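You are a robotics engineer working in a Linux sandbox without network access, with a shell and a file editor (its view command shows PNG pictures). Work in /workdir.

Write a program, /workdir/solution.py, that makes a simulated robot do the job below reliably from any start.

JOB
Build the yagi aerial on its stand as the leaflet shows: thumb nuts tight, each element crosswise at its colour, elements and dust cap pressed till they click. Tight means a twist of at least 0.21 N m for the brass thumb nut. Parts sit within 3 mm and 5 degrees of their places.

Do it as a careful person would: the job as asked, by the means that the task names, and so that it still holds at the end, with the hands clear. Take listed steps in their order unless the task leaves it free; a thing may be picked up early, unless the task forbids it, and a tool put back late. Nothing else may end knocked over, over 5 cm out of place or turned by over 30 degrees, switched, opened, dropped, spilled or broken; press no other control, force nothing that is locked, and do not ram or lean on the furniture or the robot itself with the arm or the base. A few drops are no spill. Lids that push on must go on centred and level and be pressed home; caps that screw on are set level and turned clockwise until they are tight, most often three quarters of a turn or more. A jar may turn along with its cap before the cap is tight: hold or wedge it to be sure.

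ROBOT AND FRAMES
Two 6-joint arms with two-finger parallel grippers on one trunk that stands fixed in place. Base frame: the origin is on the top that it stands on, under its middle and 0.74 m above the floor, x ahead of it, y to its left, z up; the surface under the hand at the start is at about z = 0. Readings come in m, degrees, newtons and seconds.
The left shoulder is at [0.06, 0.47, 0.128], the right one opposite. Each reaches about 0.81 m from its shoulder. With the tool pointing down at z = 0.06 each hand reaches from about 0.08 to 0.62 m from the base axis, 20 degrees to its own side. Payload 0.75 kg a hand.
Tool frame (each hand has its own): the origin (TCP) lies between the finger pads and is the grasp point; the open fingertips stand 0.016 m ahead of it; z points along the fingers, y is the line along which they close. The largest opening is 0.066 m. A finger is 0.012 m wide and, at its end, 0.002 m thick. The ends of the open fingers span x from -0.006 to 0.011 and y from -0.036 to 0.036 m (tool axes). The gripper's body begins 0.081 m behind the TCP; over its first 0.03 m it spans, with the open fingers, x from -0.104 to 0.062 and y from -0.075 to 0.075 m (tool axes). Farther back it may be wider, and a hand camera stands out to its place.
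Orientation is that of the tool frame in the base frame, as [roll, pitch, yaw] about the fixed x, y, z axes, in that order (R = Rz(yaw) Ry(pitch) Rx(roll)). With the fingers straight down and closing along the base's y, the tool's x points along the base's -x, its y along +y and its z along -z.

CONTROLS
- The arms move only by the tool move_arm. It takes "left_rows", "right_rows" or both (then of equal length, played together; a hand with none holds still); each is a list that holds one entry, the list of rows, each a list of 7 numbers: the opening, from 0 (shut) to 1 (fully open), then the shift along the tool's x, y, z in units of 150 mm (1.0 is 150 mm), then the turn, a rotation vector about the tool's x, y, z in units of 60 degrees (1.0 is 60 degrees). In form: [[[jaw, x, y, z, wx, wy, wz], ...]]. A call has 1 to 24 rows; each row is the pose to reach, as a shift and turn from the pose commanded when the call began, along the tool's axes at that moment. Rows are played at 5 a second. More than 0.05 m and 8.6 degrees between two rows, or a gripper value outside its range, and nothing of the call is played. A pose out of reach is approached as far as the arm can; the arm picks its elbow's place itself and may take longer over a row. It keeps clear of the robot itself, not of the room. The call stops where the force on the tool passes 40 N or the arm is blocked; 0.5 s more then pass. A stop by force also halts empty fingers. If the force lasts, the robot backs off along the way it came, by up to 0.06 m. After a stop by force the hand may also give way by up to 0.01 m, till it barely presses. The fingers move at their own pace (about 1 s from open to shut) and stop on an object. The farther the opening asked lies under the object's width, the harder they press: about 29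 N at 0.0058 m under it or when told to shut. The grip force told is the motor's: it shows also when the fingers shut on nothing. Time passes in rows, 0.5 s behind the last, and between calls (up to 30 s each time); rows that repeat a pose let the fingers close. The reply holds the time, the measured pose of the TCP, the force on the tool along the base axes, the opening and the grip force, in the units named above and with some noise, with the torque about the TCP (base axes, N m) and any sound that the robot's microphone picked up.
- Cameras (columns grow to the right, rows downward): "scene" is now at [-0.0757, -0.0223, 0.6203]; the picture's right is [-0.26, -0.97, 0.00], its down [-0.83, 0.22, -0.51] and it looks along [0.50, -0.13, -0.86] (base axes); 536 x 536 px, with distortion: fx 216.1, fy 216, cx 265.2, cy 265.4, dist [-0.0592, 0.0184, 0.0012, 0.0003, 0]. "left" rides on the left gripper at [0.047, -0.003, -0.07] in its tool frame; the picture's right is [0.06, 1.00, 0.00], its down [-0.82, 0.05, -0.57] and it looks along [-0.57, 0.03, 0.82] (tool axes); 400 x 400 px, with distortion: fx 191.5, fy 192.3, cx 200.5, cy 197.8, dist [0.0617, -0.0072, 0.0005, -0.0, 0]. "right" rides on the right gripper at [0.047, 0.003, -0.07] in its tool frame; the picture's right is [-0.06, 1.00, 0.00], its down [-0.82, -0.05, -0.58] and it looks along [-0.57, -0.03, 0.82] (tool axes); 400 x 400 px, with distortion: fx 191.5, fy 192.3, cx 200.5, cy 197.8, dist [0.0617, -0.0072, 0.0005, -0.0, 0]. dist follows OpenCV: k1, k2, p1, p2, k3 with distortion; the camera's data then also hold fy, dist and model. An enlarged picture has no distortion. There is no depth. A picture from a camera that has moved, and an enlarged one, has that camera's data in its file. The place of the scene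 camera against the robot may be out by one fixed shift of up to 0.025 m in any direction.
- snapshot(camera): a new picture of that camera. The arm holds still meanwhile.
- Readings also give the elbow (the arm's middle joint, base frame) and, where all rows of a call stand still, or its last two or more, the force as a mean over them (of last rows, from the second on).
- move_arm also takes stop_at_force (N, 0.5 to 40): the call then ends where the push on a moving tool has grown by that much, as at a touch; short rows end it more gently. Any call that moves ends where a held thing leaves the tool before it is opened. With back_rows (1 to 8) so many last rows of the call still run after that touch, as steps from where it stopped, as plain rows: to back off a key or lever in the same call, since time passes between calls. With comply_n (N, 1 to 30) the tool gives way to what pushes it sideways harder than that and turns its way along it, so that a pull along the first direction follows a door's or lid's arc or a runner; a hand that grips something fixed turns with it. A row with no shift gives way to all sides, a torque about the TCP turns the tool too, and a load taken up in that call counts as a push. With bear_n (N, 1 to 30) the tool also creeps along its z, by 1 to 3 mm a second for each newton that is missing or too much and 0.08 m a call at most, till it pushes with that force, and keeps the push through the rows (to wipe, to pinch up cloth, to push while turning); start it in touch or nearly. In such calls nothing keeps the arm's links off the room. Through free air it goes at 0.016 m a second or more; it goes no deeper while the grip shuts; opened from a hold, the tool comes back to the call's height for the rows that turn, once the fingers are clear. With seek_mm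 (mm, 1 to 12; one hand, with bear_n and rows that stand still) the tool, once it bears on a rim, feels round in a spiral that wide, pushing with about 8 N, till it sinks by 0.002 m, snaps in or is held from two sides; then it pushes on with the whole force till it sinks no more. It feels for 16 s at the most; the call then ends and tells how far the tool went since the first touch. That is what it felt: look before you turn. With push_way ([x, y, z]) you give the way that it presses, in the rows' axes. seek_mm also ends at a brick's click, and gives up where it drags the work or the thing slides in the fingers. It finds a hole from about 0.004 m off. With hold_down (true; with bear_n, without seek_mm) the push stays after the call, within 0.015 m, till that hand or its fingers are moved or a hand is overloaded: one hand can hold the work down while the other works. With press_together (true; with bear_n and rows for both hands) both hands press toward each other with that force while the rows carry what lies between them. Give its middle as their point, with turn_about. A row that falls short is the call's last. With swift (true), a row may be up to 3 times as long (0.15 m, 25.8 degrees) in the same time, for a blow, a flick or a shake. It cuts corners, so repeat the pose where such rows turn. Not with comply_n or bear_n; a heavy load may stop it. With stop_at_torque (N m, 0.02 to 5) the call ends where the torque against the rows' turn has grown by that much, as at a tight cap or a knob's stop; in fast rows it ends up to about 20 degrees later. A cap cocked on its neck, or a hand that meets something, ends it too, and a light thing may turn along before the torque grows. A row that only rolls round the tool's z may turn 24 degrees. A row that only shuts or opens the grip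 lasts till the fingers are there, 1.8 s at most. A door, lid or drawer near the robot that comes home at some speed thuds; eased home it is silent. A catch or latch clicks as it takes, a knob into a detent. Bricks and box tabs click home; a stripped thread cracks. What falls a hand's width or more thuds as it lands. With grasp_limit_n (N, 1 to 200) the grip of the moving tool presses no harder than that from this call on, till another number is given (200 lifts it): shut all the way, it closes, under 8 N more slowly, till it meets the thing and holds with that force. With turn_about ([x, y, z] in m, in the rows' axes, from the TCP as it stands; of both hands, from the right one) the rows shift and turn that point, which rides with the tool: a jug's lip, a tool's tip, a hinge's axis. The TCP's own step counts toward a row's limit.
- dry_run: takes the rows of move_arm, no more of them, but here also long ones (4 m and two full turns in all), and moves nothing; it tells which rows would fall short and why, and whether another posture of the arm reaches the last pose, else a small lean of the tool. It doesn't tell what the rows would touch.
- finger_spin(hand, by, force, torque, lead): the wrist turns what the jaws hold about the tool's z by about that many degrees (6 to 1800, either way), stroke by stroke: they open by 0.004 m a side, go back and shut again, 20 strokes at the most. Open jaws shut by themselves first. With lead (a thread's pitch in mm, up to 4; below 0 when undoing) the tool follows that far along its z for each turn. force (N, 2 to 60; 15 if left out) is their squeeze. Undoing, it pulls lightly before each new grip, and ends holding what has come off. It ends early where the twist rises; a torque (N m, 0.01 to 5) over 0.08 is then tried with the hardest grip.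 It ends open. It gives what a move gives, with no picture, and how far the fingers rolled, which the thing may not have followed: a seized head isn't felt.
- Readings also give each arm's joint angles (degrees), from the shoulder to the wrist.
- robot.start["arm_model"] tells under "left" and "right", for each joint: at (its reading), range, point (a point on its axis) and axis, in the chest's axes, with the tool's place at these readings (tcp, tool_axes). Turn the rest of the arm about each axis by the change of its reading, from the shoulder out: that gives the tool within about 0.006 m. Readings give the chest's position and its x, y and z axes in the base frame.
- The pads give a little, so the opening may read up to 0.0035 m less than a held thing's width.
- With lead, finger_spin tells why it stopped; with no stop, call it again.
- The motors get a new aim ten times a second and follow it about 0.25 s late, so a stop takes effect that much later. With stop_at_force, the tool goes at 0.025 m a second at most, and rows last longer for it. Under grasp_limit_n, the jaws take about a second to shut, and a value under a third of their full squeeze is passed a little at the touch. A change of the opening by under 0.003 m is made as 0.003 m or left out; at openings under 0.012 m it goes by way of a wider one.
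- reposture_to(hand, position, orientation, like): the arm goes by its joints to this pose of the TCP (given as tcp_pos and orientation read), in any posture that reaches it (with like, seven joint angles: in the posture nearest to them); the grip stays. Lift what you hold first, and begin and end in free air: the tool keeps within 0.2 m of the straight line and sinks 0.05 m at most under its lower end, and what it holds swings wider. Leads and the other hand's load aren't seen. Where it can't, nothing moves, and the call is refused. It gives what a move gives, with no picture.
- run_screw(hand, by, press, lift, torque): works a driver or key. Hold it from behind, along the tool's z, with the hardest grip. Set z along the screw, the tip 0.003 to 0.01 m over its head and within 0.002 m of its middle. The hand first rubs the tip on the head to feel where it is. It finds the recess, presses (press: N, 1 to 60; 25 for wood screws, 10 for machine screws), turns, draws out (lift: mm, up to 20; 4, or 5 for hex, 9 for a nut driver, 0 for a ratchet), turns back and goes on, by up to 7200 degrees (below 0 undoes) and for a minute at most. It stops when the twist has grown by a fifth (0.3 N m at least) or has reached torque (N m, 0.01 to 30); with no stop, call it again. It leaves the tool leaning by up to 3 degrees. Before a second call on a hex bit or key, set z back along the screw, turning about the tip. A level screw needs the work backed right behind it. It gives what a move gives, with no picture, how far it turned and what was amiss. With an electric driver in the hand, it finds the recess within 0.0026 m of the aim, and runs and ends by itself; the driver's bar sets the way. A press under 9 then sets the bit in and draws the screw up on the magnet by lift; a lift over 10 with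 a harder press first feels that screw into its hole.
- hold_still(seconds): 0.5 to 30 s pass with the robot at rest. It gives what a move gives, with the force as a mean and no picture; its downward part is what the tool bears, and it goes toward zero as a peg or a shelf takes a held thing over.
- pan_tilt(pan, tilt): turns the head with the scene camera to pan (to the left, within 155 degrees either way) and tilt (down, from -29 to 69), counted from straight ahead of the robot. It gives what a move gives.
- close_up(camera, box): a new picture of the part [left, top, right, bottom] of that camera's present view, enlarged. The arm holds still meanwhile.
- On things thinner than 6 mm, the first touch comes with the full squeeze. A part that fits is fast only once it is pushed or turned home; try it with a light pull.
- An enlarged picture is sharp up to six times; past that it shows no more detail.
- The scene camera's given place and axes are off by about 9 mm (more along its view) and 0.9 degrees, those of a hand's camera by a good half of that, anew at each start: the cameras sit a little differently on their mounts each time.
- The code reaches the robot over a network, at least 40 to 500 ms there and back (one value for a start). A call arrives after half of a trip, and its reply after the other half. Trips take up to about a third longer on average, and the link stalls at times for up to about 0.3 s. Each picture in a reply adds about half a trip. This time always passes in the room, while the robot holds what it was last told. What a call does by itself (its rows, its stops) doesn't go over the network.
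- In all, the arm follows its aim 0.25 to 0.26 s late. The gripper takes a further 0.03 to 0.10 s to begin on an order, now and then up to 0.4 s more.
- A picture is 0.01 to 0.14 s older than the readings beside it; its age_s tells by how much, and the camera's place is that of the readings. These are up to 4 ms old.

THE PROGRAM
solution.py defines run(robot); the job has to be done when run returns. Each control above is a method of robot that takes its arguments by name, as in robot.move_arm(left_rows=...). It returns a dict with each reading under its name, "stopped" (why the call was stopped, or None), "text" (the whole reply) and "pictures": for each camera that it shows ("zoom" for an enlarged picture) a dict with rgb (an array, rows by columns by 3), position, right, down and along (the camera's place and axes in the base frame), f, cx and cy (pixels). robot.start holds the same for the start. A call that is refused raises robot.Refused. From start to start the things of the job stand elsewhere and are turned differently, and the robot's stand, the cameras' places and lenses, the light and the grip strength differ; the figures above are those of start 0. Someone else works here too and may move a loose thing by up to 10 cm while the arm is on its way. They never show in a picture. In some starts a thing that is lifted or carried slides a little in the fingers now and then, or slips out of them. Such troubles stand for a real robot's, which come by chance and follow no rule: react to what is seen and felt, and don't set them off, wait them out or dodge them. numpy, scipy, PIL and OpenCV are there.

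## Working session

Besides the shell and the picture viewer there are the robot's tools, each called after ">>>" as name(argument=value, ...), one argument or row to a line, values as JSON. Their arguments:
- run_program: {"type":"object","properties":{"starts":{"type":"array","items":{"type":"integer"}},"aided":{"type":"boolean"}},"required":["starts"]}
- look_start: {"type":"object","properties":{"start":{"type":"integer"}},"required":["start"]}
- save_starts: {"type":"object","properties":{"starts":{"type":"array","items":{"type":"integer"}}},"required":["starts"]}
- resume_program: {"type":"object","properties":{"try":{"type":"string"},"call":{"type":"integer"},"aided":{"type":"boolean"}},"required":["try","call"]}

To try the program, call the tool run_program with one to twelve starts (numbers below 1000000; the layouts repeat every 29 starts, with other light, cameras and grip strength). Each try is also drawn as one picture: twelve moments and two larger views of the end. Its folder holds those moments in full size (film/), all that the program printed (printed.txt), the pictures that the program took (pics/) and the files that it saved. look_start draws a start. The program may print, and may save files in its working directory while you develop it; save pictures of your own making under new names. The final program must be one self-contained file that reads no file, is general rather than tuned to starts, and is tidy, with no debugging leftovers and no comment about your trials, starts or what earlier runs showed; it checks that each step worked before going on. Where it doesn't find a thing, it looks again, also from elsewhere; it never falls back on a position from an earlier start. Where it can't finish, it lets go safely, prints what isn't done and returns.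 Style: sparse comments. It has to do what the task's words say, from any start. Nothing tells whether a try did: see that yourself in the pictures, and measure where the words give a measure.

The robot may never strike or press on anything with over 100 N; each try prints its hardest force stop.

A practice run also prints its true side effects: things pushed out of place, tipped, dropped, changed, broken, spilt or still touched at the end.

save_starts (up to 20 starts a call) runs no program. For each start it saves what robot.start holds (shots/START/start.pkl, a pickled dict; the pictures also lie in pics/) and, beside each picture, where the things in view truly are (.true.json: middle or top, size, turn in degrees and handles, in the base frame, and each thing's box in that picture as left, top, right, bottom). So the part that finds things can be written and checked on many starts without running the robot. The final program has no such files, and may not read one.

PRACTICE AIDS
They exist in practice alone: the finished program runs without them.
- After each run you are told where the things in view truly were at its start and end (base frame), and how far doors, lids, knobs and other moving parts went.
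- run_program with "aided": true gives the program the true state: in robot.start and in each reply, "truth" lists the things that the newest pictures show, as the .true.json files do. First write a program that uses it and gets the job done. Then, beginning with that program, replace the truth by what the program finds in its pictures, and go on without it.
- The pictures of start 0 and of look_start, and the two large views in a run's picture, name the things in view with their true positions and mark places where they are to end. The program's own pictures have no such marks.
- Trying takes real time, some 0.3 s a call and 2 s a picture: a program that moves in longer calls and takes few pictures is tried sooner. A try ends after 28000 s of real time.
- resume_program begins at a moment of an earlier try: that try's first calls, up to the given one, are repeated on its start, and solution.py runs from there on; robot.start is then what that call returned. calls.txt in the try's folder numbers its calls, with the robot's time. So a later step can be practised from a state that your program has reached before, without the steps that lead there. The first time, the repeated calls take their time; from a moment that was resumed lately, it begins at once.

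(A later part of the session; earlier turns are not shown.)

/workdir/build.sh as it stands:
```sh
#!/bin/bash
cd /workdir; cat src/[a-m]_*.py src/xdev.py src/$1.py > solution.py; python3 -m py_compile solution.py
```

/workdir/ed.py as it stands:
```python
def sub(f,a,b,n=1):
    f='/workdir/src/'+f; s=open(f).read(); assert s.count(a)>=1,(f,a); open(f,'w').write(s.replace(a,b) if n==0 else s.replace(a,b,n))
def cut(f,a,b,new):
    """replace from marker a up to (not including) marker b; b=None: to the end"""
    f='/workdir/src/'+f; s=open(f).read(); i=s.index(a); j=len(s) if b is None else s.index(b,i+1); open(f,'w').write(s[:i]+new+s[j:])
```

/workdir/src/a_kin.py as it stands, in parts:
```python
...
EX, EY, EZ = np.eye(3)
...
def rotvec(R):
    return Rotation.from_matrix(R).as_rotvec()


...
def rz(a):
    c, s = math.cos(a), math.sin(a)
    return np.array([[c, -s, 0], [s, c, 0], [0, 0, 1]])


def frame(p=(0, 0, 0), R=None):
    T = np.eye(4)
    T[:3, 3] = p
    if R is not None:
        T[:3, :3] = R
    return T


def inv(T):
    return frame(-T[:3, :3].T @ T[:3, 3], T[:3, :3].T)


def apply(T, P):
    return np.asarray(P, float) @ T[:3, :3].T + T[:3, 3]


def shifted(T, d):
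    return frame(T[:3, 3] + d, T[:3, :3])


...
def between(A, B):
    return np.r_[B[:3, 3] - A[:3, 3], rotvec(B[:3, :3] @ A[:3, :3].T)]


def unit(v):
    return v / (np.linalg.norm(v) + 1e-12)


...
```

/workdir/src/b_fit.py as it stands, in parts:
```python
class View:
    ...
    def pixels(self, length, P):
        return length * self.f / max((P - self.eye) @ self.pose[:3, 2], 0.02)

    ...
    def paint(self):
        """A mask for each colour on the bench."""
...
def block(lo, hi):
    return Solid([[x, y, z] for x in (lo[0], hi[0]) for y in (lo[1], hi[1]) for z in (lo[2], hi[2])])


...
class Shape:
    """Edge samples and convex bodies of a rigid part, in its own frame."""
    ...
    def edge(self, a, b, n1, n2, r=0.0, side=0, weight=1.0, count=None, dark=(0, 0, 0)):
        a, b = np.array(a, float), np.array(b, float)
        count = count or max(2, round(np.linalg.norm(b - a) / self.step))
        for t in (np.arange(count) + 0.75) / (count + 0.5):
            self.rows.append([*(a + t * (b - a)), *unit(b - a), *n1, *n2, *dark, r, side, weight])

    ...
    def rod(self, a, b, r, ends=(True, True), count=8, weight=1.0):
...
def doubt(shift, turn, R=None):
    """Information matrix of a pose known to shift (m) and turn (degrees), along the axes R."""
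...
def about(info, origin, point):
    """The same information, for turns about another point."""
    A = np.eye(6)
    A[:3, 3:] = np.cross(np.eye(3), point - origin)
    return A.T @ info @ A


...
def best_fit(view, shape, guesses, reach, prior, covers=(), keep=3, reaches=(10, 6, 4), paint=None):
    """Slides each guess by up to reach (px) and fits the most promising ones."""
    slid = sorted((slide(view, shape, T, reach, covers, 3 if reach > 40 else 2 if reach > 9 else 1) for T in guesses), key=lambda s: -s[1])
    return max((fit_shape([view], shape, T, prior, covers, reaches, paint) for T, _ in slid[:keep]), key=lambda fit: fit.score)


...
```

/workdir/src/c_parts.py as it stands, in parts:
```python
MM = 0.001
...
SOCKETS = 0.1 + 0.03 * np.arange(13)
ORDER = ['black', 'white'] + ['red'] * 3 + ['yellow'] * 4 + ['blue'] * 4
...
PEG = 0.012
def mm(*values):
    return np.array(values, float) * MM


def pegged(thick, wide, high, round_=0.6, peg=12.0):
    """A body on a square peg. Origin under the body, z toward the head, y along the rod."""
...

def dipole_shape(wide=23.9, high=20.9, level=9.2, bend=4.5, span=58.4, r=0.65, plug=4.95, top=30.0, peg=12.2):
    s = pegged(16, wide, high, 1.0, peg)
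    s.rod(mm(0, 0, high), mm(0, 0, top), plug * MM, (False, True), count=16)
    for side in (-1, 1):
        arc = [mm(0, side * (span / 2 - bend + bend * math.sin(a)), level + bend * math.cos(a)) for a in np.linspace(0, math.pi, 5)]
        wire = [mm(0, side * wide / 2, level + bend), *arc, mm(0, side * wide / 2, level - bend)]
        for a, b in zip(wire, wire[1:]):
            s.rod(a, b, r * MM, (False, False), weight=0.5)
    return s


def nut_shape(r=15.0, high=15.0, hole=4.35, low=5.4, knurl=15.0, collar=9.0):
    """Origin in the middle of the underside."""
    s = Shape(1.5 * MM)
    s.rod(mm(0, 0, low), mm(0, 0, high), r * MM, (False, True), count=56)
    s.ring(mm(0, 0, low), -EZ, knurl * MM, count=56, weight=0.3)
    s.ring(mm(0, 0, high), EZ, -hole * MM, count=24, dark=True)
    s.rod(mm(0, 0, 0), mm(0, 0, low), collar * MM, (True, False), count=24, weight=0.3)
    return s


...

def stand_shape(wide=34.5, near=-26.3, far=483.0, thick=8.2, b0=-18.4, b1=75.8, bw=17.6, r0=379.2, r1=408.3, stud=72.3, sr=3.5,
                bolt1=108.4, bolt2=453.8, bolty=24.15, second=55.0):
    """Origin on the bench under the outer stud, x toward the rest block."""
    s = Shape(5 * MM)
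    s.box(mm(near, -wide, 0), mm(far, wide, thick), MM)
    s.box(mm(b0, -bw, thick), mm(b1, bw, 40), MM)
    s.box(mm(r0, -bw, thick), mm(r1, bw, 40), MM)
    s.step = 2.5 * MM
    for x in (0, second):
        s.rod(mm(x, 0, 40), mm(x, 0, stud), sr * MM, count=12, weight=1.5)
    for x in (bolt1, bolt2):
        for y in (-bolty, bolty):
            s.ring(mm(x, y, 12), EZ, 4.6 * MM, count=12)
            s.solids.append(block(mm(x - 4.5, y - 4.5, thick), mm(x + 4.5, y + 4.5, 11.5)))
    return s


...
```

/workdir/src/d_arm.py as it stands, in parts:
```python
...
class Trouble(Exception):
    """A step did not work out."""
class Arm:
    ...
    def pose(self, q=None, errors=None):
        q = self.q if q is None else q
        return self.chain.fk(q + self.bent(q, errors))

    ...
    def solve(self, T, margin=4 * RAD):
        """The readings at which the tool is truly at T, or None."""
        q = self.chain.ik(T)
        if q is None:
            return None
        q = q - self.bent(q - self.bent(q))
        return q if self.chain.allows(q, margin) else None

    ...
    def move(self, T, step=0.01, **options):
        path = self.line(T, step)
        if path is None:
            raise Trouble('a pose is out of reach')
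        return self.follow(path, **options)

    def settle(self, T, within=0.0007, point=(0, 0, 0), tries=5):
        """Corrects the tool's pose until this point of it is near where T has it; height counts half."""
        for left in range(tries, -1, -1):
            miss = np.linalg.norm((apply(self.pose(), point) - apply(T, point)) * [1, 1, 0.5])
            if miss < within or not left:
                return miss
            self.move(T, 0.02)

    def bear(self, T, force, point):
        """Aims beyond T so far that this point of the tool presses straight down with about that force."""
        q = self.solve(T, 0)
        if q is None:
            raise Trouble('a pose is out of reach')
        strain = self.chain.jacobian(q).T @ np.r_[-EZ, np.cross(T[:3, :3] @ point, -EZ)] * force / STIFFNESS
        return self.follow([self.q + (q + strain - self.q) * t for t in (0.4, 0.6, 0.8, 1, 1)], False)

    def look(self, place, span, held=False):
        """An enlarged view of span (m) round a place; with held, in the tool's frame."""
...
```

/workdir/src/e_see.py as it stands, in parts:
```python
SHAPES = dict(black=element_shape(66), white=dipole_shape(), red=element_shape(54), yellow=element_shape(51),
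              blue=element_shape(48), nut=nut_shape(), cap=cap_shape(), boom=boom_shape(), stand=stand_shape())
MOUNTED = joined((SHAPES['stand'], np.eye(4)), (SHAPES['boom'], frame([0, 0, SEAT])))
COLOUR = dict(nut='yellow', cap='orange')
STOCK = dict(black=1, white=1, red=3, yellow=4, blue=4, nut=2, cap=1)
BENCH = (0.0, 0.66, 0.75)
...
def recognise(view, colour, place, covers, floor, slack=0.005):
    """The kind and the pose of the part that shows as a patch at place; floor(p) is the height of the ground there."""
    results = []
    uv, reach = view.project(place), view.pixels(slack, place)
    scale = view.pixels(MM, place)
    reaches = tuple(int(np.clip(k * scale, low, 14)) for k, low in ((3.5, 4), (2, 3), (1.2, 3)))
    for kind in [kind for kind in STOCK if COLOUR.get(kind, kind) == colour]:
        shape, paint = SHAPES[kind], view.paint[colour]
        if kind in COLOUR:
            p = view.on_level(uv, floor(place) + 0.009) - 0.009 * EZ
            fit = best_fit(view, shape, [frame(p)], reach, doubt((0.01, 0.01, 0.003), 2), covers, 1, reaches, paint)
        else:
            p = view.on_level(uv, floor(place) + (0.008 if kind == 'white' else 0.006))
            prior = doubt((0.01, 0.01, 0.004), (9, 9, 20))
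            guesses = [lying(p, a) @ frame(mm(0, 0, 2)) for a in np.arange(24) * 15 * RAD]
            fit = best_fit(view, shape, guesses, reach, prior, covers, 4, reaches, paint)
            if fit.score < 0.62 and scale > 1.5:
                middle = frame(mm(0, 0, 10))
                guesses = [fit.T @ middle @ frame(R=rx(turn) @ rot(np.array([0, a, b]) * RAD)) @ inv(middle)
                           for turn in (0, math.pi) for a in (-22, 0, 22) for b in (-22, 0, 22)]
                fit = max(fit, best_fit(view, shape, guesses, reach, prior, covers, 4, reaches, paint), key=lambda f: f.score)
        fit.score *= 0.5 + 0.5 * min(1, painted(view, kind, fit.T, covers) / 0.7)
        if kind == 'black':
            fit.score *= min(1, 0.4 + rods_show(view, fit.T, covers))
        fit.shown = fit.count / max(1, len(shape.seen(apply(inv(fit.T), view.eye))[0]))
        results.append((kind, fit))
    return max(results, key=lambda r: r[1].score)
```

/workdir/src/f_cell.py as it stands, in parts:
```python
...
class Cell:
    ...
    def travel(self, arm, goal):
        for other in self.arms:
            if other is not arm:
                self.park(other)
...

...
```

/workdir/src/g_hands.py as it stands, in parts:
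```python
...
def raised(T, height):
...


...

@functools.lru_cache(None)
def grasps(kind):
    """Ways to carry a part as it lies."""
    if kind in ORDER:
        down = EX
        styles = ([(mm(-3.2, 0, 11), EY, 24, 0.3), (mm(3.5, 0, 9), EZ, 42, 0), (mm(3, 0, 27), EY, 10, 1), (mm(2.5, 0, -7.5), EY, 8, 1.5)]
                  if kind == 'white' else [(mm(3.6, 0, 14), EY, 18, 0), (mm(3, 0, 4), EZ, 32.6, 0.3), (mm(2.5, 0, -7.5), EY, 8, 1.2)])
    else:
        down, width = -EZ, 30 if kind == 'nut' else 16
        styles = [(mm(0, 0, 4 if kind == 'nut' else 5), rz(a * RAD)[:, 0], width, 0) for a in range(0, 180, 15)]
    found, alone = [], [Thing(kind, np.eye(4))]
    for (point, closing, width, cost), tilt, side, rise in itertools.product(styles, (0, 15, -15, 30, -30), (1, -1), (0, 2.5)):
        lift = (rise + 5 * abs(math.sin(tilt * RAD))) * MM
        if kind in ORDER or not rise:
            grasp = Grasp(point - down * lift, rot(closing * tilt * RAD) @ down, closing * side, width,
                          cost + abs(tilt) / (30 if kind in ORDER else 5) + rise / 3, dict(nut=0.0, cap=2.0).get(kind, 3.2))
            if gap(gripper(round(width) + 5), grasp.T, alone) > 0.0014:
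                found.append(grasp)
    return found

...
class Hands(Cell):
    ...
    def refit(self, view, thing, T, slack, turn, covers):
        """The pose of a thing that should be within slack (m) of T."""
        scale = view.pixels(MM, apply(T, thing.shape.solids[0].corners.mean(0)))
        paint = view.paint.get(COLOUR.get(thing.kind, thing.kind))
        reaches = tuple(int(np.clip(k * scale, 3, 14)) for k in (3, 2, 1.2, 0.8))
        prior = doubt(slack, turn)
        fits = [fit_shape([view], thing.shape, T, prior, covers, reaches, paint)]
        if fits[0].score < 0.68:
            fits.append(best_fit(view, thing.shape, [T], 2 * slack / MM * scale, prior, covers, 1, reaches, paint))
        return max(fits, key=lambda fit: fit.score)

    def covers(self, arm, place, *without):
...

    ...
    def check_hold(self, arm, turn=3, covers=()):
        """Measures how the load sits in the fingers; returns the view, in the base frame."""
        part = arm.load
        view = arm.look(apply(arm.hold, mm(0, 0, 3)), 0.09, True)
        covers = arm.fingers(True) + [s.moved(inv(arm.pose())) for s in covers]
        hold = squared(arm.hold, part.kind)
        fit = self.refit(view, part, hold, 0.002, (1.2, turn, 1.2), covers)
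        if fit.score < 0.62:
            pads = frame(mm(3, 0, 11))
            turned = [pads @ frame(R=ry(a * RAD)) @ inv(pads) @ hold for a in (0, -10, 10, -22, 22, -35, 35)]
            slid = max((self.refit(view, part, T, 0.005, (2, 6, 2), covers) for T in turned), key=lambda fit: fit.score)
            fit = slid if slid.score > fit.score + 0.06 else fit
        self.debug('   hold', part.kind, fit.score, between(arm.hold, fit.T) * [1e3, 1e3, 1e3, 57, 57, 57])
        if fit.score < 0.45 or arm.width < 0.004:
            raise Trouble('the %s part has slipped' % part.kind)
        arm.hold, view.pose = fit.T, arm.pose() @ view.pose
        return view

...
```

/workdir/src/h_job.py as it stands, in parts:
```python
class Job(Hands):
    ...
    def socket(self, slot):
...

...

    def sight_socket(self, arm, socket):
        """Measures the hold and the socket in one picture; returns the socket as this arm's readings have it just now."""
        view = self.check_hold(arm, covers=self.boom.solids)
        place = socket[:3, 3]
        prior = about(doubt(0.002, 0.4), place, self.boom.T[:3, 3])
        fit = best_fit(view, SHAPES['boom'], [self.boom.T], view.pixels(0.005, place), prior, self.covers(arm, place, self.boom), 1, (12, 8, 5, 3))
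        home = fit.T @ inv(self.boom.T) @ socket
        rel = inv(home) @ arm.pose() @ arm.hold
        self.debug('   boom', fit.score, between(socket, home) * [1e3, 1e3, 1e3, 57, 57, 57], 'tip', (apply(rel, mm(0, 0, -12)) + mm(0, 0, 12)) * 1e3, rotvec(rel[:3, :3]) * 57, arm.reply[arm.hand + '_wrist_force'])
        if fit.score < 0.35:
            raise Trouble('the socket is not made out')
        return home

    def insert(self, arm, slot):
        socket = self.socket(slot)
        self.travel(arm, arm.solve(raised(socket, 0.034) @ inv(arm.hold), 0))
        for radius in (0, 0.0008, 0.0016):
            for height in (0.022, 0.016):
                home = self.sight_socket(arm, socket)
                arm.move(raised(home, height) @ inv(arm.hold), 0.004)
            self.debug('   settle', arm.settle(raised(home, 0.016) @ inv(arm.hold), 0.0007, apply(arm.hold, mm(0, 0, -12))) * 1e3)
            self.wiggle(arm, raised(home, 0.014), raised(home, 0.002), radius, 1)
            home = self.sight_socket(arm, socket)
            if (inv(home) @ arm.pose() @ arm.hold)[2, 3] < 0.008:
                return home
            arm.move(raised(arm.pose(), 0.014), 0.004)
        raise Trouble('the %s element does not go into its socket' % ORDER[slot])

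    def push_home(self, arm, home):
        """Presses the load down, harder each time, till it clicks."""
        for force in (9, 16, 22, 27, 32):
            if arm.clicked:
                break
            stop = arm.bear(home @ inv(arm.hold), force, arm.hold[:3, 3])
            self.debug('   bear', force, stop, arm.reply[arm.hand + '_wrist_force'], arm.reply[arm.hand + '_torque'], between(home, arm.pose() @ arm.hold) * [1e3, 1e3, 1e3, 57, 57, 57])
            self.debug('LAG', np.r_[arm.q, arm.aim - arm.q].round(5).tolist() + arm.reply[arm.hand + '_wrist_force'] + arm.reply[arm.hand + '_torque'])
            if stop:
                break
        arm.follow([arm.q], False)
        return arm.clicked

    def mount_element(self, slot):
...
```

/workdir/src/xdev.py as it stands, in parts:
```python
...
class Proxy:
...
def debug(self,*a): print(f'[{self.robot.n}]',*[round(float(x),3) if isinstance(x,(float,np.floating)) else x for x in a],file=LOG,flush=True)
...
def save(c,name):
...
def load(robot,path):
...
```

```bash
cd /workdir; grep -v "LAG" runs/029_start1/log.txt | tail -120 | cut -c1-230
```

```text
      want [ -45.93  -61.41   77.35   21.24  -58.82 -139.83] aim+ [ -46.2   -61.47   78.38   21.36  -59.11 -139.74] got [ -45.92  -61.53   77.19   21.01  -58.67 -139.84] lag [-0.18  0.03  0.03  0.23  0.16  0.01] miss [0.8  0.38 1.
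[413] pick red left score 0.607 shift [-1.72 -1.42  0.25  0.8   2.3   0.27] low 2.244
      want [ 0.71  4.82  0.3   0.16 -2.55  1.04] aim+ [ 1.    4.8   0.28 -0.07 -2.54  1.11] got [ 0.99  4.39  0.34  0.17 -2.4   1.36] lag [-0.21  0.42 -0.09  0.05  0.11 -0.32] miss [-0.41 -0.81  1.19] 4
[415] pick red left score 0.638 shift [-0.01 -0.12  0.05 -1.11  0.32  0.53] low 2.032
      want [-1.71  2.45  1.06  1.65 -3.23 -2.35] aim+ [-1.72  2.33  1.14  1.58 -3.26 -2.07] got [-1.83  2.55  0.82  1.64 -2.82 -2.6 ] lag [-0.12  0.14  0.17  0.08 -0.19  0.15] miss [0.18 0.35 0.62] 3
      want [ 0.2   1.73  1.1   0.11 -3.11  0.19] aim+ [ 0.29  1.77  0.98  0.1  -2.82  0.01] got [ 0.07  1.6   1.13  0.23 -2.74 -0.07] lag [ 0.11  0.31  0.02 -0.05 -0.28  0.24] miss [-1.19  0.41  0.3 ] 4
      want [ 0.13  0.13 -0.03 -0.12 -0.37  0.26] aim+ [ 0.05  0.08  0.   -0.04 -0.11  0.08] got [-0.01  0.11  0.02  0.01 -0.13 -0.02] lag [ 0.17  0.28  0.   -0.1  -0.26  0.34] miss [-1.09  0.39 -0.1 ] 1
      want [ 0.14  0.02 -0.05 -0.13 -0.25  0.28] aim+ [ 0.06  0.   -0.94 -0.04 -0.07  0.09] got [ 0.16  0.19 -0.14 -0.24 -0.02  0.41] lag [ 0.07  0.09 -0.79  0.11 -0.31  0.01] miss [-0.36  0.31 -0.19] 1
[419]    at [-0.36  0.31 -0.19  0.15  0.27  0.03] None
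[420]    width 16.9 18.0
      want [-0.   -5.6  -3.1  -0.27  8.7   0.42] aim+ [ 0.   -8.05 -3.35 -0.18  8.83  0.02] got [ 0.1  -7.18 -3.09 -0.2   8.42  0.44] lag [ 0.15 -0.8  -0.85 -0.04  0.12  0.08] miss [ 2.72 -1.28  4.99] 3
[422]    hold red 0.631 [ 0.26  0.49 -0.11  0.76 -1.16 -0.38]
      want [ 15.38  38.78 -41.08  -2.84   5.18  -9.31] aim+ [ 15.35  39.9  -40.12  -2.81   4.82  -9.3 ] got [ 15.45  39.19 -41.24  -2.69   5.31  -9.18] lag [ 0.03 -0.19  0.22 -0.15 -0.21 -0.03] miss [-0.57 -0.76 -2.03] 3
[424]    hold red 0.612 [ 0.1  -0.    0.15 -0.27  0.57 -0.01]
      want [-0.27  1.05  1.67  0.23 -3.67 -0.5 ] aim+ [-0.38  1.19  1.69  0.24 -3.67 -0.32] got [-0.18  1.12  1.84  0.11 -3.72 -0.35] lag [-0.22 -0.09 -0.02  0.08 -0.06 -0.09] miss [-1.    0.29 -1.13] 2
      want [-0.09  0.83  0.31  0.11 -1.32 -0.13] aim+ [-0.01  0.85  0.39  0.03 -1.36 -0.03] got [ 0.02  0.61  0.2   0.   -1.   -0.11] lag [-0.25  0.15  0.18  0.1  -0.42 -0.01] miss [-0.16 -0.43  1.96] 3
      want [ 0.05 -3.6  -2.49  0.04  6.1  -0.03] aim+ [ 0.28 -5.49 -3.39  0.    6.12  0.11] got [-0.02 -3.6  -2.46 -0.05  5.75  0.3 ] lag [ 0.1  -2.05 -0.84  0.12  0.15 -0.33] miss [ 1.24  0.09 -0.12] 4
[428] fetch red [380.43 279.75   6.  ] cost 0.814
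      want [ -0.59  36.06 -48.42   1.04  55.81  -0.74] aim+ [ -0.87  38.17 -48.41   0.98  55.57  -0.51] got [ -0.59  36.19 -48.05   1.08  55.1   -0.79] lag [-0.18 -0.07 -1.19  0.01  0.61 -0.05] miss [-0.05 -0.1  -3.6 ] 2
[430] pick red left score 0.74 shift [-0.35 -0.79  0.72  0.42  1.47 -1.17] low 0.117
      want [ 0.3  -0.02  2.4  -0.36 -0.66 -1.1 ] aim+ [ 0.61  0.    4.12 -0.33 -1.47 -0.97] got [ 0.16  0.35  2.49 -0.13 -0.77 -0.95] lag [ 0.21 -0.14 -0.09 -0.19  0.2  -0.22] miss [-0.51  0.63 -3.02] 3
[432] pick red left score 0.763 shift [ 0.04  0.57  0.44  0.1  -0.29  0.06] low 0.661
      want [ 0.08 -1.36  3.29 -0.28 -2.49 -0.08] aim+ [ 0.05 -3.54  3.79 -0.21 -2.75  0.11] got [ 0.07 -0.73  3.08 -0.14 -2.27 -0.35] lag [ 0.13 -2.71  0.16 -0.17 -0.1   0.15] miss [-0.88  0.04 -3.32] 2
      want [ 0.01 -0.63  0.21 -0.14 -0.22  0.27] aim+ [ 0.   -0.36  0.11 -0.04 -0.07  0.08] got [ 0.03 -0.45  0.18 -0.15 -0.24  0.35] lag [ 0.1  -2.62  0.09 -0.05  0.07 -0.12] miss [-0.2  -0.   -1.23] 1
      want [-0.02 -0.87  2.73  0.01 -1.99 -0.08] aim+ [ 0.   -0.8   2.71  0.   -2.   -0.02] got [ 0.09 -0.82  2.74 -0.1  -1.93  0.  ] lag [ 0.01 -2.6   0.06  0.05 -0.   -0.14] miss [-0.5  -0.17 -0.27] 3
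[435]    at [-0.5  -0.17 -0.27  0.21  0.03 -0.11] None
[436]    width 16.9 18.0
      want [ 0.   -2.76 -0.93 -0.01  3.7  -0.01] aim+ [ 0.   -2.81 -1.84 -0.08  3.69  0.04] got [-0.02 -2.76 -1.05 -0.03  3.31  0.06] lag [ 0.02 -2.58 -0.85 -0.    0.43 -0.17] miss [ 1.36 -0.59 -0.73] 3
[438]    hold red 0.765 [-0.8  -0.23 -0.51  0.1   2.44 -0.17]
      want [ 31.94  -7.33   0.45 -22.68   4.89 149.67] aim+ [ 31.77  -5.14   0.79 -22.72   4.44 149.82] got [ 32.04  -7.31   0.27 -22.53   4.91 149.59] lag [-0.29 -0.2  -0.74 -0.17  0.14 -0.03] miss [-0.71 -1.12  0.22] 3
[440]    hold red 0.838 [ 0.08 -0.01  0.14 -0.01 -3.57  0.02]
[440]    boom 0.751 [ 0.64 -0.46  1.44  0.03 -0.01  0.04] tip [ 1.33  1.45 32.73] [-0.04 -3.37 -0.19] [-6.6, 12.8, -1.3]
      want [-0.68 -1.34  2.71  1.78 -4.38  0.83] aim+ [-0.61 -4.04  4.14  1.78 -4.63  0.94] got [-0.64 -1.37  2.75  1.6  -4.07  0.86] lag [-0.27 -2.55  0.12  0.11 -0.16 -0.12] miss [-0.31  0.81  0.95] 3
[442]    hold red 0.824 [-0.   -0.01 -0.01 -0.07 -0.88 -0.08]
[442]    boom 0.701 [ 0.77 -0.37  1.28 -0.01 -0.01  0.  ] tip [ 2.46  0.33 23.44] [-0.24 -1.35  0.11] [7.6, -14.7, -0.1]
      want [-0.18  0.02  0.75  0.8  -1.92  0.17] aim+ [-0.15  0.    1.23  0.51 -1.9   0.27] got [-0.17  0.09  0.96  0.56 -1.87  0.06] lag [-0.25 -2.38 -0.07  0.22  0.01  0.01] miss [ 0.13  1.11 -0.67] 2
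      want [-0.01 -0.07 -0.2   0.24 -0.05  0.11] aim+ [ 0.   -0.14 -1.03  0.07 -0.02  0.03] got [-0.1  -0.02 -0.39  0.3  -0.01  0.19] lag [-0.15 -2.5  -0.7  -0.01 -0.   -0.15] miss [ 0.6  -0.27  0.24] 1
      want [ 0.09 -0.05  0.19 -0.07 -0.04 -0.08] aim+ [ 0.28 -0.03  0.99 -0.02 -0.01 -0.02] got [ 0.06 -0.11  0.15  0.12 -0.09  0.03] lag [ 0.07 -2.42  0.13 -0.15  0.08 -0.2 ] miss [-0.2  -0.37  0.23] 1
[445]    settle 0.569
      want [ 0.03  1.04  1.13  0.07 -1.89  0.66] aim+ [ 0.    3.29  1.11  0.2  -1.92  0.73] got [ 0.21  0.45  0.73 -0.11 -1.02  0.23] lag [-0.14  0.42  0.51  0.16 -0.83  0.31] miss [-0.87 -0.45  7.1 ] 8
[447]    hold red 0.755 [ 0.06  0.03 -0.14  0.23 -0.26  0.03]
[447]    boom 0.739 [ 0.43 -1.14  1.77  0.   -0.03 -0.06] tip [1.33 0.42 9.03] [-0.31 -0.29 -0.47] [2.8, -10.5, 18.5]
      want [ 0.   -0.93 -1.16 -0.28  1.96 -0.8 ] aim+ [ 0.   -4.04 -2.08 -0.63  2.67 -1.17] got [-0.04 -0.59 -1.37 -0.16  1.95 -0.85] lag [-0.11 -2.79 -0.58 -0.13  0.05 -0.07] miss [ 0.27 -0.61 -1.84] 4
[449]    hold red 0.745 [-0.04 -0.05  0.09 -0.17 -0.26 -0.04]
[449]    boom 0.721 [ 0.81 -0.34  1.21  0.05 -0.    0.06] tip [ 0.97  0.44 22.35] [-0.25 -0.53 -0.43] [-0.5, 1.0, -6.2]
      want [-0.27  0.03 -0.26  0.53 -0.11  0.06] aim+ [-0.4   0.   -0.02  0.48 -0.29  0.12] got [-0.24 -0.13 -0.52  0.29 -0.08  0.1 ] lag [-0.28 -2.39 -0.42  0.18  0.01 -0.14] miss [ 0.93 -0.79  2.14] 1
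[451]    hold red 0.802 [-0.02  0.01 -0.    0.07  0.11  0.01]
[451]    boom 0.7 [ 0.76 -0.4   1.08  0.05 -0.01  0.01] tip [ 0.03 -1.34 24.48] [-0.6   0.38 -0.12] [3.1, -5.3, -3.4]
      want [-0.02  0.91  0.29  0.44 -0.54  0.21] aim+ [ 0.    2.86  1.35  0.17 -0.75  0.31] got [-0.12  0.91  0.57  0.57 -0.47  0.08] lag [-0.16 -0.18 -0.03 -0.12 -0.04  0.01] miss [-0.56  1.42 -0.83] 3
      want [ 0.09 -0.01 -0.28 -0.14 -0.07  0.12] aim+ [ 0.25  0.   -0.89 -0.04 -0.02  0.04] got [ 0.02  0.15 -0.01  0.01 -0.02 -0.01] lag [ 0.07 -0.33 -0.91 -0.17 -0.03  0.05] miss [-0.67  1.33 -1.85] 1
      want [ 0.07 -0.15 -0.27 -0.15 -0.05  0.13] aim+ [ 0.03 -2.33 -0.14 -0.04 -0.01  0.04] got [ 0.08 -0.   -0.56 -0.14  0.02  0.18] lag [ 0.03 -2.66 -0.49 -0.07 -0.07 -0.08] miss [ 0.37 -0.84 -0.05] 1
      want [-0.   -0.15  0.28 -0.   -0.07 -0.04] aim+ [ 0.   -0.09  0.89 -0.   -0.02 -0.01] got [-0.01 -0.39  0.42  0.08 -0.1  -0.04] lag [ 0.03 -2.36 -0.03 -0.15  0.01 -0.05] miss [-0.38  0.27  1.06] 1
[455]    settle 0.67
      want [ 0.    1.22  0.95  0.17 -1.91  0.76] aim+ [-0.26  1.12  1.02  0.23 -1.93  0.76] got [-0.03  0.85  1.01  0.29 -2.09  0.73] lag [-0.2  -2.09 -0.01 -0.21  0.17 -0.02] miss [ 0.1  -0.43  1.79] 8
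[457]    hold red 0.804 [-0.06 -0.05  0.23 -0.03 -0.16 -0.11]
[457]    boom 0.616 [ 0.63 -0.78  1.38  0.03 -0.04 -0.08] tip [ 0.97 -0.35  3.63] [-0.29  0.25  0.15] [6.4, -14.5, -1.4]
   SAY 458 heard: snap
      want [ 0.08  1.35  0.06  2.9  -1.92 -0.14] aim+ [ 0.29  2.94  0.49  2.88 -2.27 -0.05] got [-0.28  0.28 -0.06  1.02 -0.78 -0.04] lag [ 0.36  0.81  0.15  1.79 -1.16 -0.15] miss [ 6.42  5.01 11.76] 5
[458]    bear 9 None [6.1, -3.0, 23.1] [0.69, -0.07, -0.03] [-0.22 -1.2  -0.9  -1.19  0.41  0.51]
      want [0. 0. 0. 0. 0. 0.] aim+ [ 0.    0.    0.   -1.88  1.15  0.1 ] got [ 0.17  0.03  0.03 -0.33  0.   -0.03] lag [ 0.19  0.78  0.12  0.24 -0.01 -0.02] miss [-0.01 -0.16  0.04] 1
[460]    hold red 0.762 [-0.46 -0.05 -0.22  0.02 -0.65 -0.25]
[460]    boom 0.609 [ 0.45 -0.49  1.06  0.05 -0.05 -0.03] tip [ 0.05 -0.09 -0.04] [-0.15  0.3   0.28] [0.2, 1.1, 13.6]
      want [ 1.03  2.28 -8.53 -0.11  6.23 -1.2 ] aim+ [ 1.04  1.85 -9.36 -0.09  6.28 -1.24] got [ 1.02  2.3  -8.39 -0.09  5.85 -0.88] lag [ 0.03 -0.28 -0.82 -0.1   0.37 -0.38] miss [ 0.36 -0.34 -1.43] 3
[462] CHECKPOINT e2 calls 462 clock 710.2 real 206 cpu 11
      want [-133.62  -54.91   26.71   16.26  -12.47 -152.75] aim+ [-133.85  -57.08   27.53   16.26  -12.74 -152.53] got [-133.68  -55.91   26.57   15.95  -11.93 -152.69] lag [-0.13 -1.45  0.14  0.21 -0.44 -0.21] miss [-2.85 -4.03 
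      want [118.9   29.3    0.26   0.87 -28.25 -74.55] aim+ [119.32  29.12   0.24   0.55 -28.14 -74.14] got [118.97  29.51   0.64   0.81 -27.92 -74.05] lag [ 0.08 -0.31 -0.38  0.05 -0.33 -0.5 ] miss [-2.31 -1.97 -3.38] 1
[467] fetch red [ 328.06 -165.01    9.74] cost 1.069
      want [ -7.22  34.36 -33.66  15.07  33.01  75.19] aim+ [ -7.38  34.47 -33.42  14.93  33.    75.68] got [ -7.24  34.15 -33.58  15.02  32.85  75.12] lag [-0.15 -0.01 -0.27  0.07  0.06 -0.08] miss [0.46 0.06 1.  ] 2
[469] pick red right score 0.652 shift [ 0.28  0.1   2.51  7.01 -4.75 -1.25] low 3.331
      want [ -0.83  -8.17  14.03   1.73 -13.2   -4.16] aim+ [ -0.81 -10.05  14.17   1.65 -13.4   -4.22] got [ -0.82  -7.58  13.79   1.5  -13.04  -3.96] lag [-0.18 -2.5   0.01  0.26 -0.21 -0.32] miss [ 0.19 -0.7  -3.54] 4
[471] pick red right score 0.699 shift [-0.33 -0.2  -0.28  0.88  1.1  -0.57] low 2.88
      want [-0.38 -0.46  2.46  1.66 -1.99 -1.11] aim+ [-0.3  -0.28  2.45  1.4  -1.98 -0.97] got [-0.37 -0.2   2.05  1.24 -1.69 -1.  ] lag [-0.18 -2.52  0.29  0.52 -0.39 -0.3 ] miss [ 1.26 -0.67 -0.5 ] 2
      want [-0.01 -0.26  0.4   0.41 -0.29 -0.11] aim+ [ 0.   -0.16  0.2   0.12 -0.09 -0.03] got [ 0.01 -0.05  0.07  0.   -0.02 -0.  ] lag [-0.18 -2.62  0.42  0.64 -0.46 -0.33] miss [ 1.05 -0.77 -0.41] 1
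      want [-0.02 -0.21  0.33  0.41 -0.27 -0.11] aim+ [ 0.   -0.13  0.17  0.12 -0.08 -0.03] got [-0.14 -0.47  0.84  0.49 -0.75 -0.1 ] lag [-0.05 -2.28 -0.25  0.27  0.21 -0.26] miss [-0.06 -0.79 -0.44] 1
      want [ 0.12  0.26 -0.5  -0.08  0.48 -0.01] aim+ [ 0.31  2.36 -0.95 -0.02  0.14 -0.  ] got [ 0.13  0.32 -0.47 -0.02  0.14 -0.22] lag [ 0.14 -0.24 -0.73  0.26  0.22 -0.04] miss [ 0.44  0.72 -1.02] 1
      want [-0.01 -0.06 -0.03 -0.06  0.34  0.21] aim+ [ 0.   -2.21  0.   -0.02  0.1   0.06] got [-0.02  0.04 -0.31  0.04  0.14  0.12] lag [ 0.16 -2.49 -0.42  0.2   0.18 -0.1 ] miss [ 1.34  1.42 -0.01] 1
      want [ 0.01 -0.1   0.27 -0.11  0.2   0.09] aim+ [ 0.   -0.06  0.78 -0.03  0.06  0.03] got [ 0.02 -0.04  0.14 -0.    0.09  0.06] lag [ 0.14 -2.5   0.22  0.17  0.14 -0.13] miss [ 0.54  0.92 -0.02] 1
      want [ 0.31 -0.1   1.82  0.03 -1.55 -0.2 ] aim+ [ 0.32 -0.07  1.76  0.1  -1.62 -0.23] got [ 0.2  -0.18  2.08  0.15 -1.54 -0.13] lag [ 0.26 -2.4  -0.11  0.12  0.06 -0.22] miss [-0.57 -0.97 -0.06] 4
      want [ 0.11  0.09 -0.25 -0.12 -0.01 -0.07] aim+ [ 0.04  2.26 -0.75 -0.04 -0.   -0.02] got [ 0.27  0.13 -0.29 -0.15  0.09 -0.09] lag [ 0.03 -0.26 -0.57  0.24 -0.04 -0.15] miss [-0.96  0.55 -0.05] 1
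      want [-0.16 -0.04  0.03  0.04 -0.1   0.02] aim+ [-0.33  0.    0.    0.01 -0.03  0.01] got [-0.04  0.16 -0.12  0.03  0.01 -0.13] lag [-0.26 -0.42 -0.45  0.22 -0.08 -0.01] miss [-0.56  0.65 -0.74] 1
[480]    at [-0.56  0.65 -0.74 -0.    0.13  0.28] None
[481]    width 16.9 18.0
      want [ 0.   -2.56 -1.63  0.05  3.97  1.3 ] aim+ [ 0.   -4.63 -1.65  0.2   3.94  1.23] got [-0.06 -2.43 -1.61  0.    3.74  0.94] lag [-0.09 -2.58 -0.54  0.27  0.23  0.24] miss [ 0.73 -0.13 -1.43] 3
[483]    hold red 0.727 [ 0.18  0.58  0.11 -0.2  -0.04  0.04]
      want [ 23.24  -0.58  -4.14  22.51 -62.45 -52.46] aim+ [ 23.54   1.61  -3.47  22.39 -62.68 -52.65] got [ 23.27  -0.57  -4.07  22.54 -61.86 -52.39] lag [ 0.1  -0.38 -0.    0.21 -0.52 -0.09] miss [-2.12 -0.87 -1.56] 3
[485]    hold red 0.759 [-0.05 -0.1   0.15 -0.01 -1.74 -0.33]
[485]    boom 0.659 [-3.33 -0.93  5.24  0.17  0.01 -0.  ] tip [ 1.74 -1.35 27.27] [ 0.04 -1.03  0.39] [-0.6, -0.3, 3.0]
      want [ 0.33  0.18  0.16 -1.84 -0.08  1.88] aim+ [ 0.49  0.42 -0.32 -2.67  0.36  2.85] got [ 0.44  0.26  0.55 -2.06 -0.25  2.28] lag [ 0.01 -0.45 -0.36  0.45  0.05 -0.44] miss [-1.13 -0.95 -3.71] 2
[487]    hold red 0.834 [ 0.07  0.03 -0.07 -0.1   0.14 -0.02]
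[487]    boom 0.71 [-3.07 -0.61  4.48  0.23 -0.01 -0.04] tip [-0.5   1.33 19.38] [ 0.14  0.63 -0.09] [-2.5, -5.4, 0.8]
      want [-0.18  0.22  0.64  1.94 -0.97 -2.22] aim+ [-0.27  0.4   0.48  1.3  -1.07 -1.49] got [-0.28  0.24  0.52  2.19 -0.64 -2.8 ] lag [-0.08 -0.44 -0.04  0.04 -0.4   0.43] miss [-0.   -0.15  0.38] 1
[488]    settle 0.247
      want [ 0.09  1.    1.14  1.98 -1.88 -2.01] aim+ [ 0.27  1.01  1.07  2.16 -1.65 -2.42] got [-0.01  0.31  0.84  2.04 -1.52 -1.95] lag [ 0.2   0.26  0.2   0.16 -0.52 -0.04] miss [0.73 0.6  9.41] 8
[490]    hold red 0.811 [ 0.24  0.13 -0.25 -0.15 -0.76  0.33]
[490]    boom 0.647 [-3.14 -0.84  5.07  0.15  0.06  0.26] tip [ 2.32 -0.96 11.41] [-0.02 -1.51 -0.45] [-0.1, -5.6, 10.6]
      want [ 0.   -0.97 -1.1  -2.22  1.58  2.58] aim+ [ 0.   -3.63 -2.3  -2.77  1.93  3.28] got [ 0.06 -0.67 -0.95 -2.23  1.36  2.66] lag [ 0.03 -2.84 -0.78  0.23  0.06 -0.06] miss [-0.34 -0.05 -4.12] 4
[492]    hold red 0.8 [ 0.16 -0.   -0.31  0.01  2.07  0.01]
[492]    boom 0.646 [-3.25 -0.88  4.73  0.2   0.03  0.12] tip [ 2.73 -1.03 21.84] [-0.01  0.85 -0.56] [0.0, 0.5, -6.0]
      want [-0.31 -0.73  1.75  3.22 -0.76 -3.65] aim+ [-0.39 -0.42  2.03  2.75 -1.01 -3.13] got [-0.33 -0.55  1.3   2.6  -0.29 -2.83] lag [-0.14 -2.91  0.31  0.84 -0.56 -0.83] miss [ 0.29  0.28 -0.16] 1
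[494]    hold red 0.822 [ 0.04  0.   -0.16 -0.15  0.31 -0.05]
[494]    boom 0.668 [-3.32 -0.99  4.87  0.16  0.02  0.13] tip [ 1.22 -0.51 22.05] [ 0.17  0.55 -0.05] [7.2, 13.8, -1.9]
      want [-0.05 -0.03  1.6   2.67 -1.51 -3.02] aim+ [ 0.04  0.    1.05  1.76 -1.26 -1.87] got [-0.14 -0.22  1.35  1.89 -1.12 -2.2 ] lag [-0.07 -2.84  0.33  1.18 -0.62 -1.01] miss [ 0.96 -0.6   2.4 ] 2
      want [ 0.08  0.18  0.24  0.78 -0.39 -0.82] aim+ [ 0.24  2.54  0.12  0.18 -0.12 -0.18] got [ 0.01  0.12  0.57  2.   -0.53 -2.03] lag [ 0.17 -0.42 -0.12 -0.64 -0.21  0.84] miss [-0.47 -0.18 -0.11] 1
[496]    settle 0.579
      want [ 0.08  1.13  0.63  1.36 -1.3  -1.73] aim+ [ 0.03  1.11  0.15  2.4  -1.4  -2.76] got [ 0.13  0.6  -0.    0.84 -0.95 -0.99] lag [ 0.08  0.09  0.03  0.92 -0.66 -0.93] miss [0.2  1.96 9.54] 8
[498]    hold red 0.817 [ 0.28  0.09 -0.25 -0.05  0.21  0.37]
[498]    boom 0.711 [-3.14 -1.27  5.12  0.13  0.05  0.35] tip [ 3.44 -0.35 11.45] [-0.05 -0.49 -0.55] [-1.0, -6.1, 7.0]
      want [ 0.   -1.01 -1.04 -2.55  1.49  2.91] aim+ [ 0.   -3.78 -1.96 -3.54  1.7   4.14] got [-0.04 -0.97 -0.99 -2.83  1.15  3.34] lag [ 0.02 -2.87 -0.64  0.69  0.02 -0.62] miss [ 1.54 -0.21 -0.63] 4
[500]    hold red 0.806 [ 0.24 -0.   -0.31  0.11  2.22 -0.04]
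[500]    boom 0.6 [-3.26 -0.89  4.88  0.2  -0.01 -0.26] tip [ 3.41 -2.23 25.74] [-0.3   1.85 -0.6 ] [-0.8, 0.2, -6.1]
      want [-0.47 -0.83  3.31  7.75 -1.87 -8.05] aim+ [-0.45 -0.67  3.57  6.73 -2.17 -6.91] got [-0.55 -0.78  3.34  8.25 -1.72 -8.5 ] lag [-0.04 -2.91 -0.   -0.02 -0.36  0.14] miss [-0.   -0.14 -0.4 ] 2
[502]    hold red 0.816 [ 0.02 -0.03 -0.08 -0.11  1.29  0.02]
[502]    boom 0.671 [-3.31 -1.01  5.2   0.06  0.01  0.14] tip [ 1.02 -0.44 21.85] [ 0.06  1.16 -0.39] [6.9, 11.4, -2.6]
      want [-0.27  0.05  1.82  5.7  -1.21 -6.18] aim+ [-0.19  2.67  1.39  5.15 -1.2  -5.56] got [-0.21 -0.16  2.12  5.88 -1.29 -6.52] lag [-0.16 -0.24 -0.29  0.16 -0.17  0.17] miss [-1.09 -0.54  0.45] 2
      want [-0.07  0.21 -0.3  -0.18  0.08  0.34] aim+ [-0.03  0.13 -0.73 -0.05  0.03  0.1 ] got [-0.02  0.29 -0.31 -0.56 -0.02  0.73] lag [-0.17 -0.4  -0.71  0.66 -0.13 -0.46] miss [ 0.02 -0.04 -1.12] 1
[504]    settle 0.597
      want [-0.05  1.08  0.85  3.81 -1.01 -4.19] aim+ [ 0.19  1.11  0.84  3.55 -1.08 -3.92] got [-0.21  0.53  0.72  4.58 -0.73 -4.91] lag [ 0.23  0.18 -0.58 -0.37 -0.48  0.53] miss [0.78 0.6  7.67] 8
[506]    hold red 0.737 [ 0.32  0.01 -0.46  0.08 -0.77 -0.  ]
[506]    boom 0.692 [-3.04 -1.2   5.31  0.03  0.07  0.49] tip [ 2.5  -0.93 10.22] [-0.38 -1.57 -0.42] [-5.1, -13.4, 7.9]
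      want [ 0.   -1.12 -0.9  -3.44  1.13  3.82] aim+ [ 0.   -3.99 -1.5  -3.56  1.26  4.07] got [-0.12 -1.06 -1.02 -3.09  0.96  3.44] lag [ 0.21 -2.94 -0.59  0.04 -0.03  0.2 ] miss [1.83 0.34 0.78] 4
```

View /workdir/start0/pics/000_scene.png

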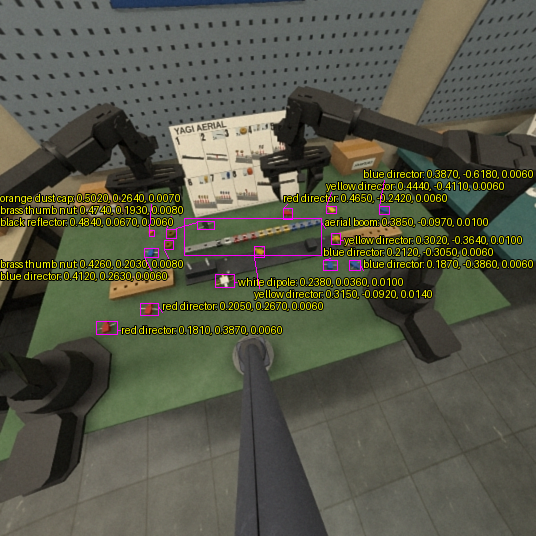

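```bash
cd /workdir && cat > t.py <<'EOF'
from ed import *
cut('c_parts.py','def dipole_shape','def nut_shape','''def dipole_shape():
    s = pegged(16, 24, 21, 1.4)
    s.rod(mm(0, 0, 21), mm(0, 0, 30), 4.9 * MM, (False, True), count=16)
    for side in (-1, 1):
        arc = [mm(0, side * (24.6 + 4.5 * math.sin(a)), 9.2 + 4.5 * math.cos(a)) for a in np.linspace(0, math.pi, 5)]
        wire = [mm(0, side * 12, 13.7), *arc, mm(0, side * 12, 4.7)]
        for a, b in zip(wire, wire[1:]):
            s.rod(a, b, MM, (False, False), weight=0.7)
    return s


''')
sub('c_parts.py','def stand_shape','''@functools.lru_cache(None)
def socket_shape(slot):
    """The boom's top round one socket, in fine detail."""
    s = Shape(0.8 * MM)
    s.solids = [block(mm(-17, -11, -20), mm(473, 11, -1.9))]
    for k in range(max(slot - 1, 0), min(slot + 3, 13)):
        c, w = SOCKETS[k] * EX, 0.4 if ORDER[k] == 'white' else 1.0
        for j in range(4):
            n, u = rz(j * math.pi / 2)[:, :2].T
            s.edge(*(c + (n + e * u) * 5.6 * MM for e in (-1, 1)), EZ, EZ, count=10, dark=-n)
            s.edge(*(c + ((n + e * u) * 4.2 - EZ * 1.4) * MM for e in (-1, 1)), unit(EZ - n), unit(EZ - n), count=8, dark=-n)
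        for side in (-1, 1):
            s.edge(c + mm(-10.1, side * 6.15, 0), c + mm(10.1, side * 6.15, 0), EZ, EZ, count=10, weight=w / 2)
            for e in (-10.1, 10.1):
                s.edge(c + mm(e, side * 6.15, 0), c + mm(e, side * 10.3, 0), EZ, EZ, count=5, weight=w)
    return s


def stand_shape''')
sub('e_see.py',"COLOUR = dict(nut='yellow', cap='orange')","COLOUR = dict(nut='yellow', cap='orange')\nPAINT = dict(COLOUR, white='dipole')")
sub('e_see.py',"shape, paint = SHAPES[kind], view.paint[colour]","shape, paint = SHAPES[kind], view.paint[PAINT.get(kind, kind)]")
sub('g_hands.py',"view.paint.get(COLOUR.get(thing.kind, thing.kind))","view.paint.get(PAINT.get(thing.kind, thing.kind))")
sub('g_hands.py',"view = arm.look(apply(arm.hold, mm(0, 0, 3)), 0.09, True)","view = arm.look(apply(arm.hold, mm(0, 0, -4)), 0.1, True)")
cut('h_job.py','    def sight_socket','    def push_home','''    def sight_socket(self, arm, slot, home):
        """Measures the hold and the socket in one picture; returns the socket as this arm's readings have it just now."""
        view = self.check_hold(arm, covers=self.boom.solids)
        place, offset = home[:3, 3], inv(self.boom.T) @ self.socket(slot)
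        guess = frame(place, self.socket(slot)[:3, :3]) @ inv(offset)
        prior = about(doubt(0.003, 0.7), place, guess[:3, 3])
        fit = best_fit(view, socket_shape(slot), [guess], view.pixels(0.006, place), prior, self.covers(arm, place, self.boom), 1, (12, 8, 5, 3))
        home = fit.T @ offset
        rel = inv(home) @ arm.pose() @ arm.hold
        self.debug('   boom', fit.score, between(self.socket(slot), home) * [1e3, 1e3, 1e3, 57, 57, 57], 'tip', (apply(rel, mm(0, 0, -12)) + mm(0, 0, 12)) * 1e3, rotvec(rel[:3, :3]) * 57, arm.reply[arm.hand + '_wrist_force'])
        if fit.score < 0.35:
            raise Trouble('the socket is not made out')
        return home

    def insert(self, arm, slot):
        home, tip, drift = self.socket(slot), -PEG * EZ, np.zeros(3)
        self.travel(arm, arm.solve(raised(home, 0.034) @ inv(arm.hold), 0))
        for heights in [(0.021, 0.015)] + [(0.015,)] * 4:
            for height in heights:
                home = self.sight_socket(arm, slot, home)
                aim = shifted(home, -drift)
                arm.move(raised(aim, height) @ inv(arm.hold), 0.004)
            self.debug('   settle', arm.settle(raised(aim, 0.015) @ inv(arm.hold), 0.0007, apply(arm.hold, tip)) * 1e3)
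            arm.move(raised(aim, 0.008) @ inv(arm.hold), 0.002, learn=False)
            self.debug('   low', (apply(inv(home) @ arm.pose() @ arm.hold, tip) - tip) * 1e3)
            arm.bear(arm.pose(), 6, apply(arm.hold, tip))
            home = self.sight_socket(arm, slot, home)
            miss = apply(arm.pose() @ arm.hold, tip) - apply(home, tip)
            if miss[2] < 0.0075 and np.linalg.norm(miss[:2]) < 0.002:
                return home
            drift = np.clip(drift + 0.4 * miss * [1, 1, 0], -0.002, 0.002)
            arm.move(raised(arm.pose(), 0.018 - miss[2]), 0.004)
        raise Trouble('the %s element does not go into its socket' % ORDER[slot])

''')
sub('h_job.py',"        self.sight_socket(arm, socket)\n        self.release","        self.sight_socket(arm, slot, home)\n        self.release")
sub('h_job.py',"""            self.debug('LAG', np.r_[arm.q, arm.aim - arm.q].round(5).tolist() + arm.reply[arm.hand + '_wrist_force'] + arm.reply[arm.hand + '_torque'])\n""","")
EOF
python3 t.py && cat > src/x6.py <<'EOF'
def run(robot):
    c=load(Proxy(robot),'/workdir/runs/029_start1/ck_e2.pkl')
    for a in c.arms: a.synced=False
    for slot in range(3,13):
        c.mount_element(slot); save(c,f'e{slot}')
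EOF
./build.sh x6; tail -3 runs/029_start1/calls.txt | cut -c1-200; grep -n "^46[0-4]" runs/029_start1/calls.txt | cut -c1-150
```

```text
505 775.4 s move_arm
506 775.6 s close_up
507 777.6 s move_arm
460:460 707.1 s close_up
461:461 708.5 s move_arm
462:462 710.2 s move_arm
463:463 715.5 s move_arm
464:464 716.5 s reposture_to
```

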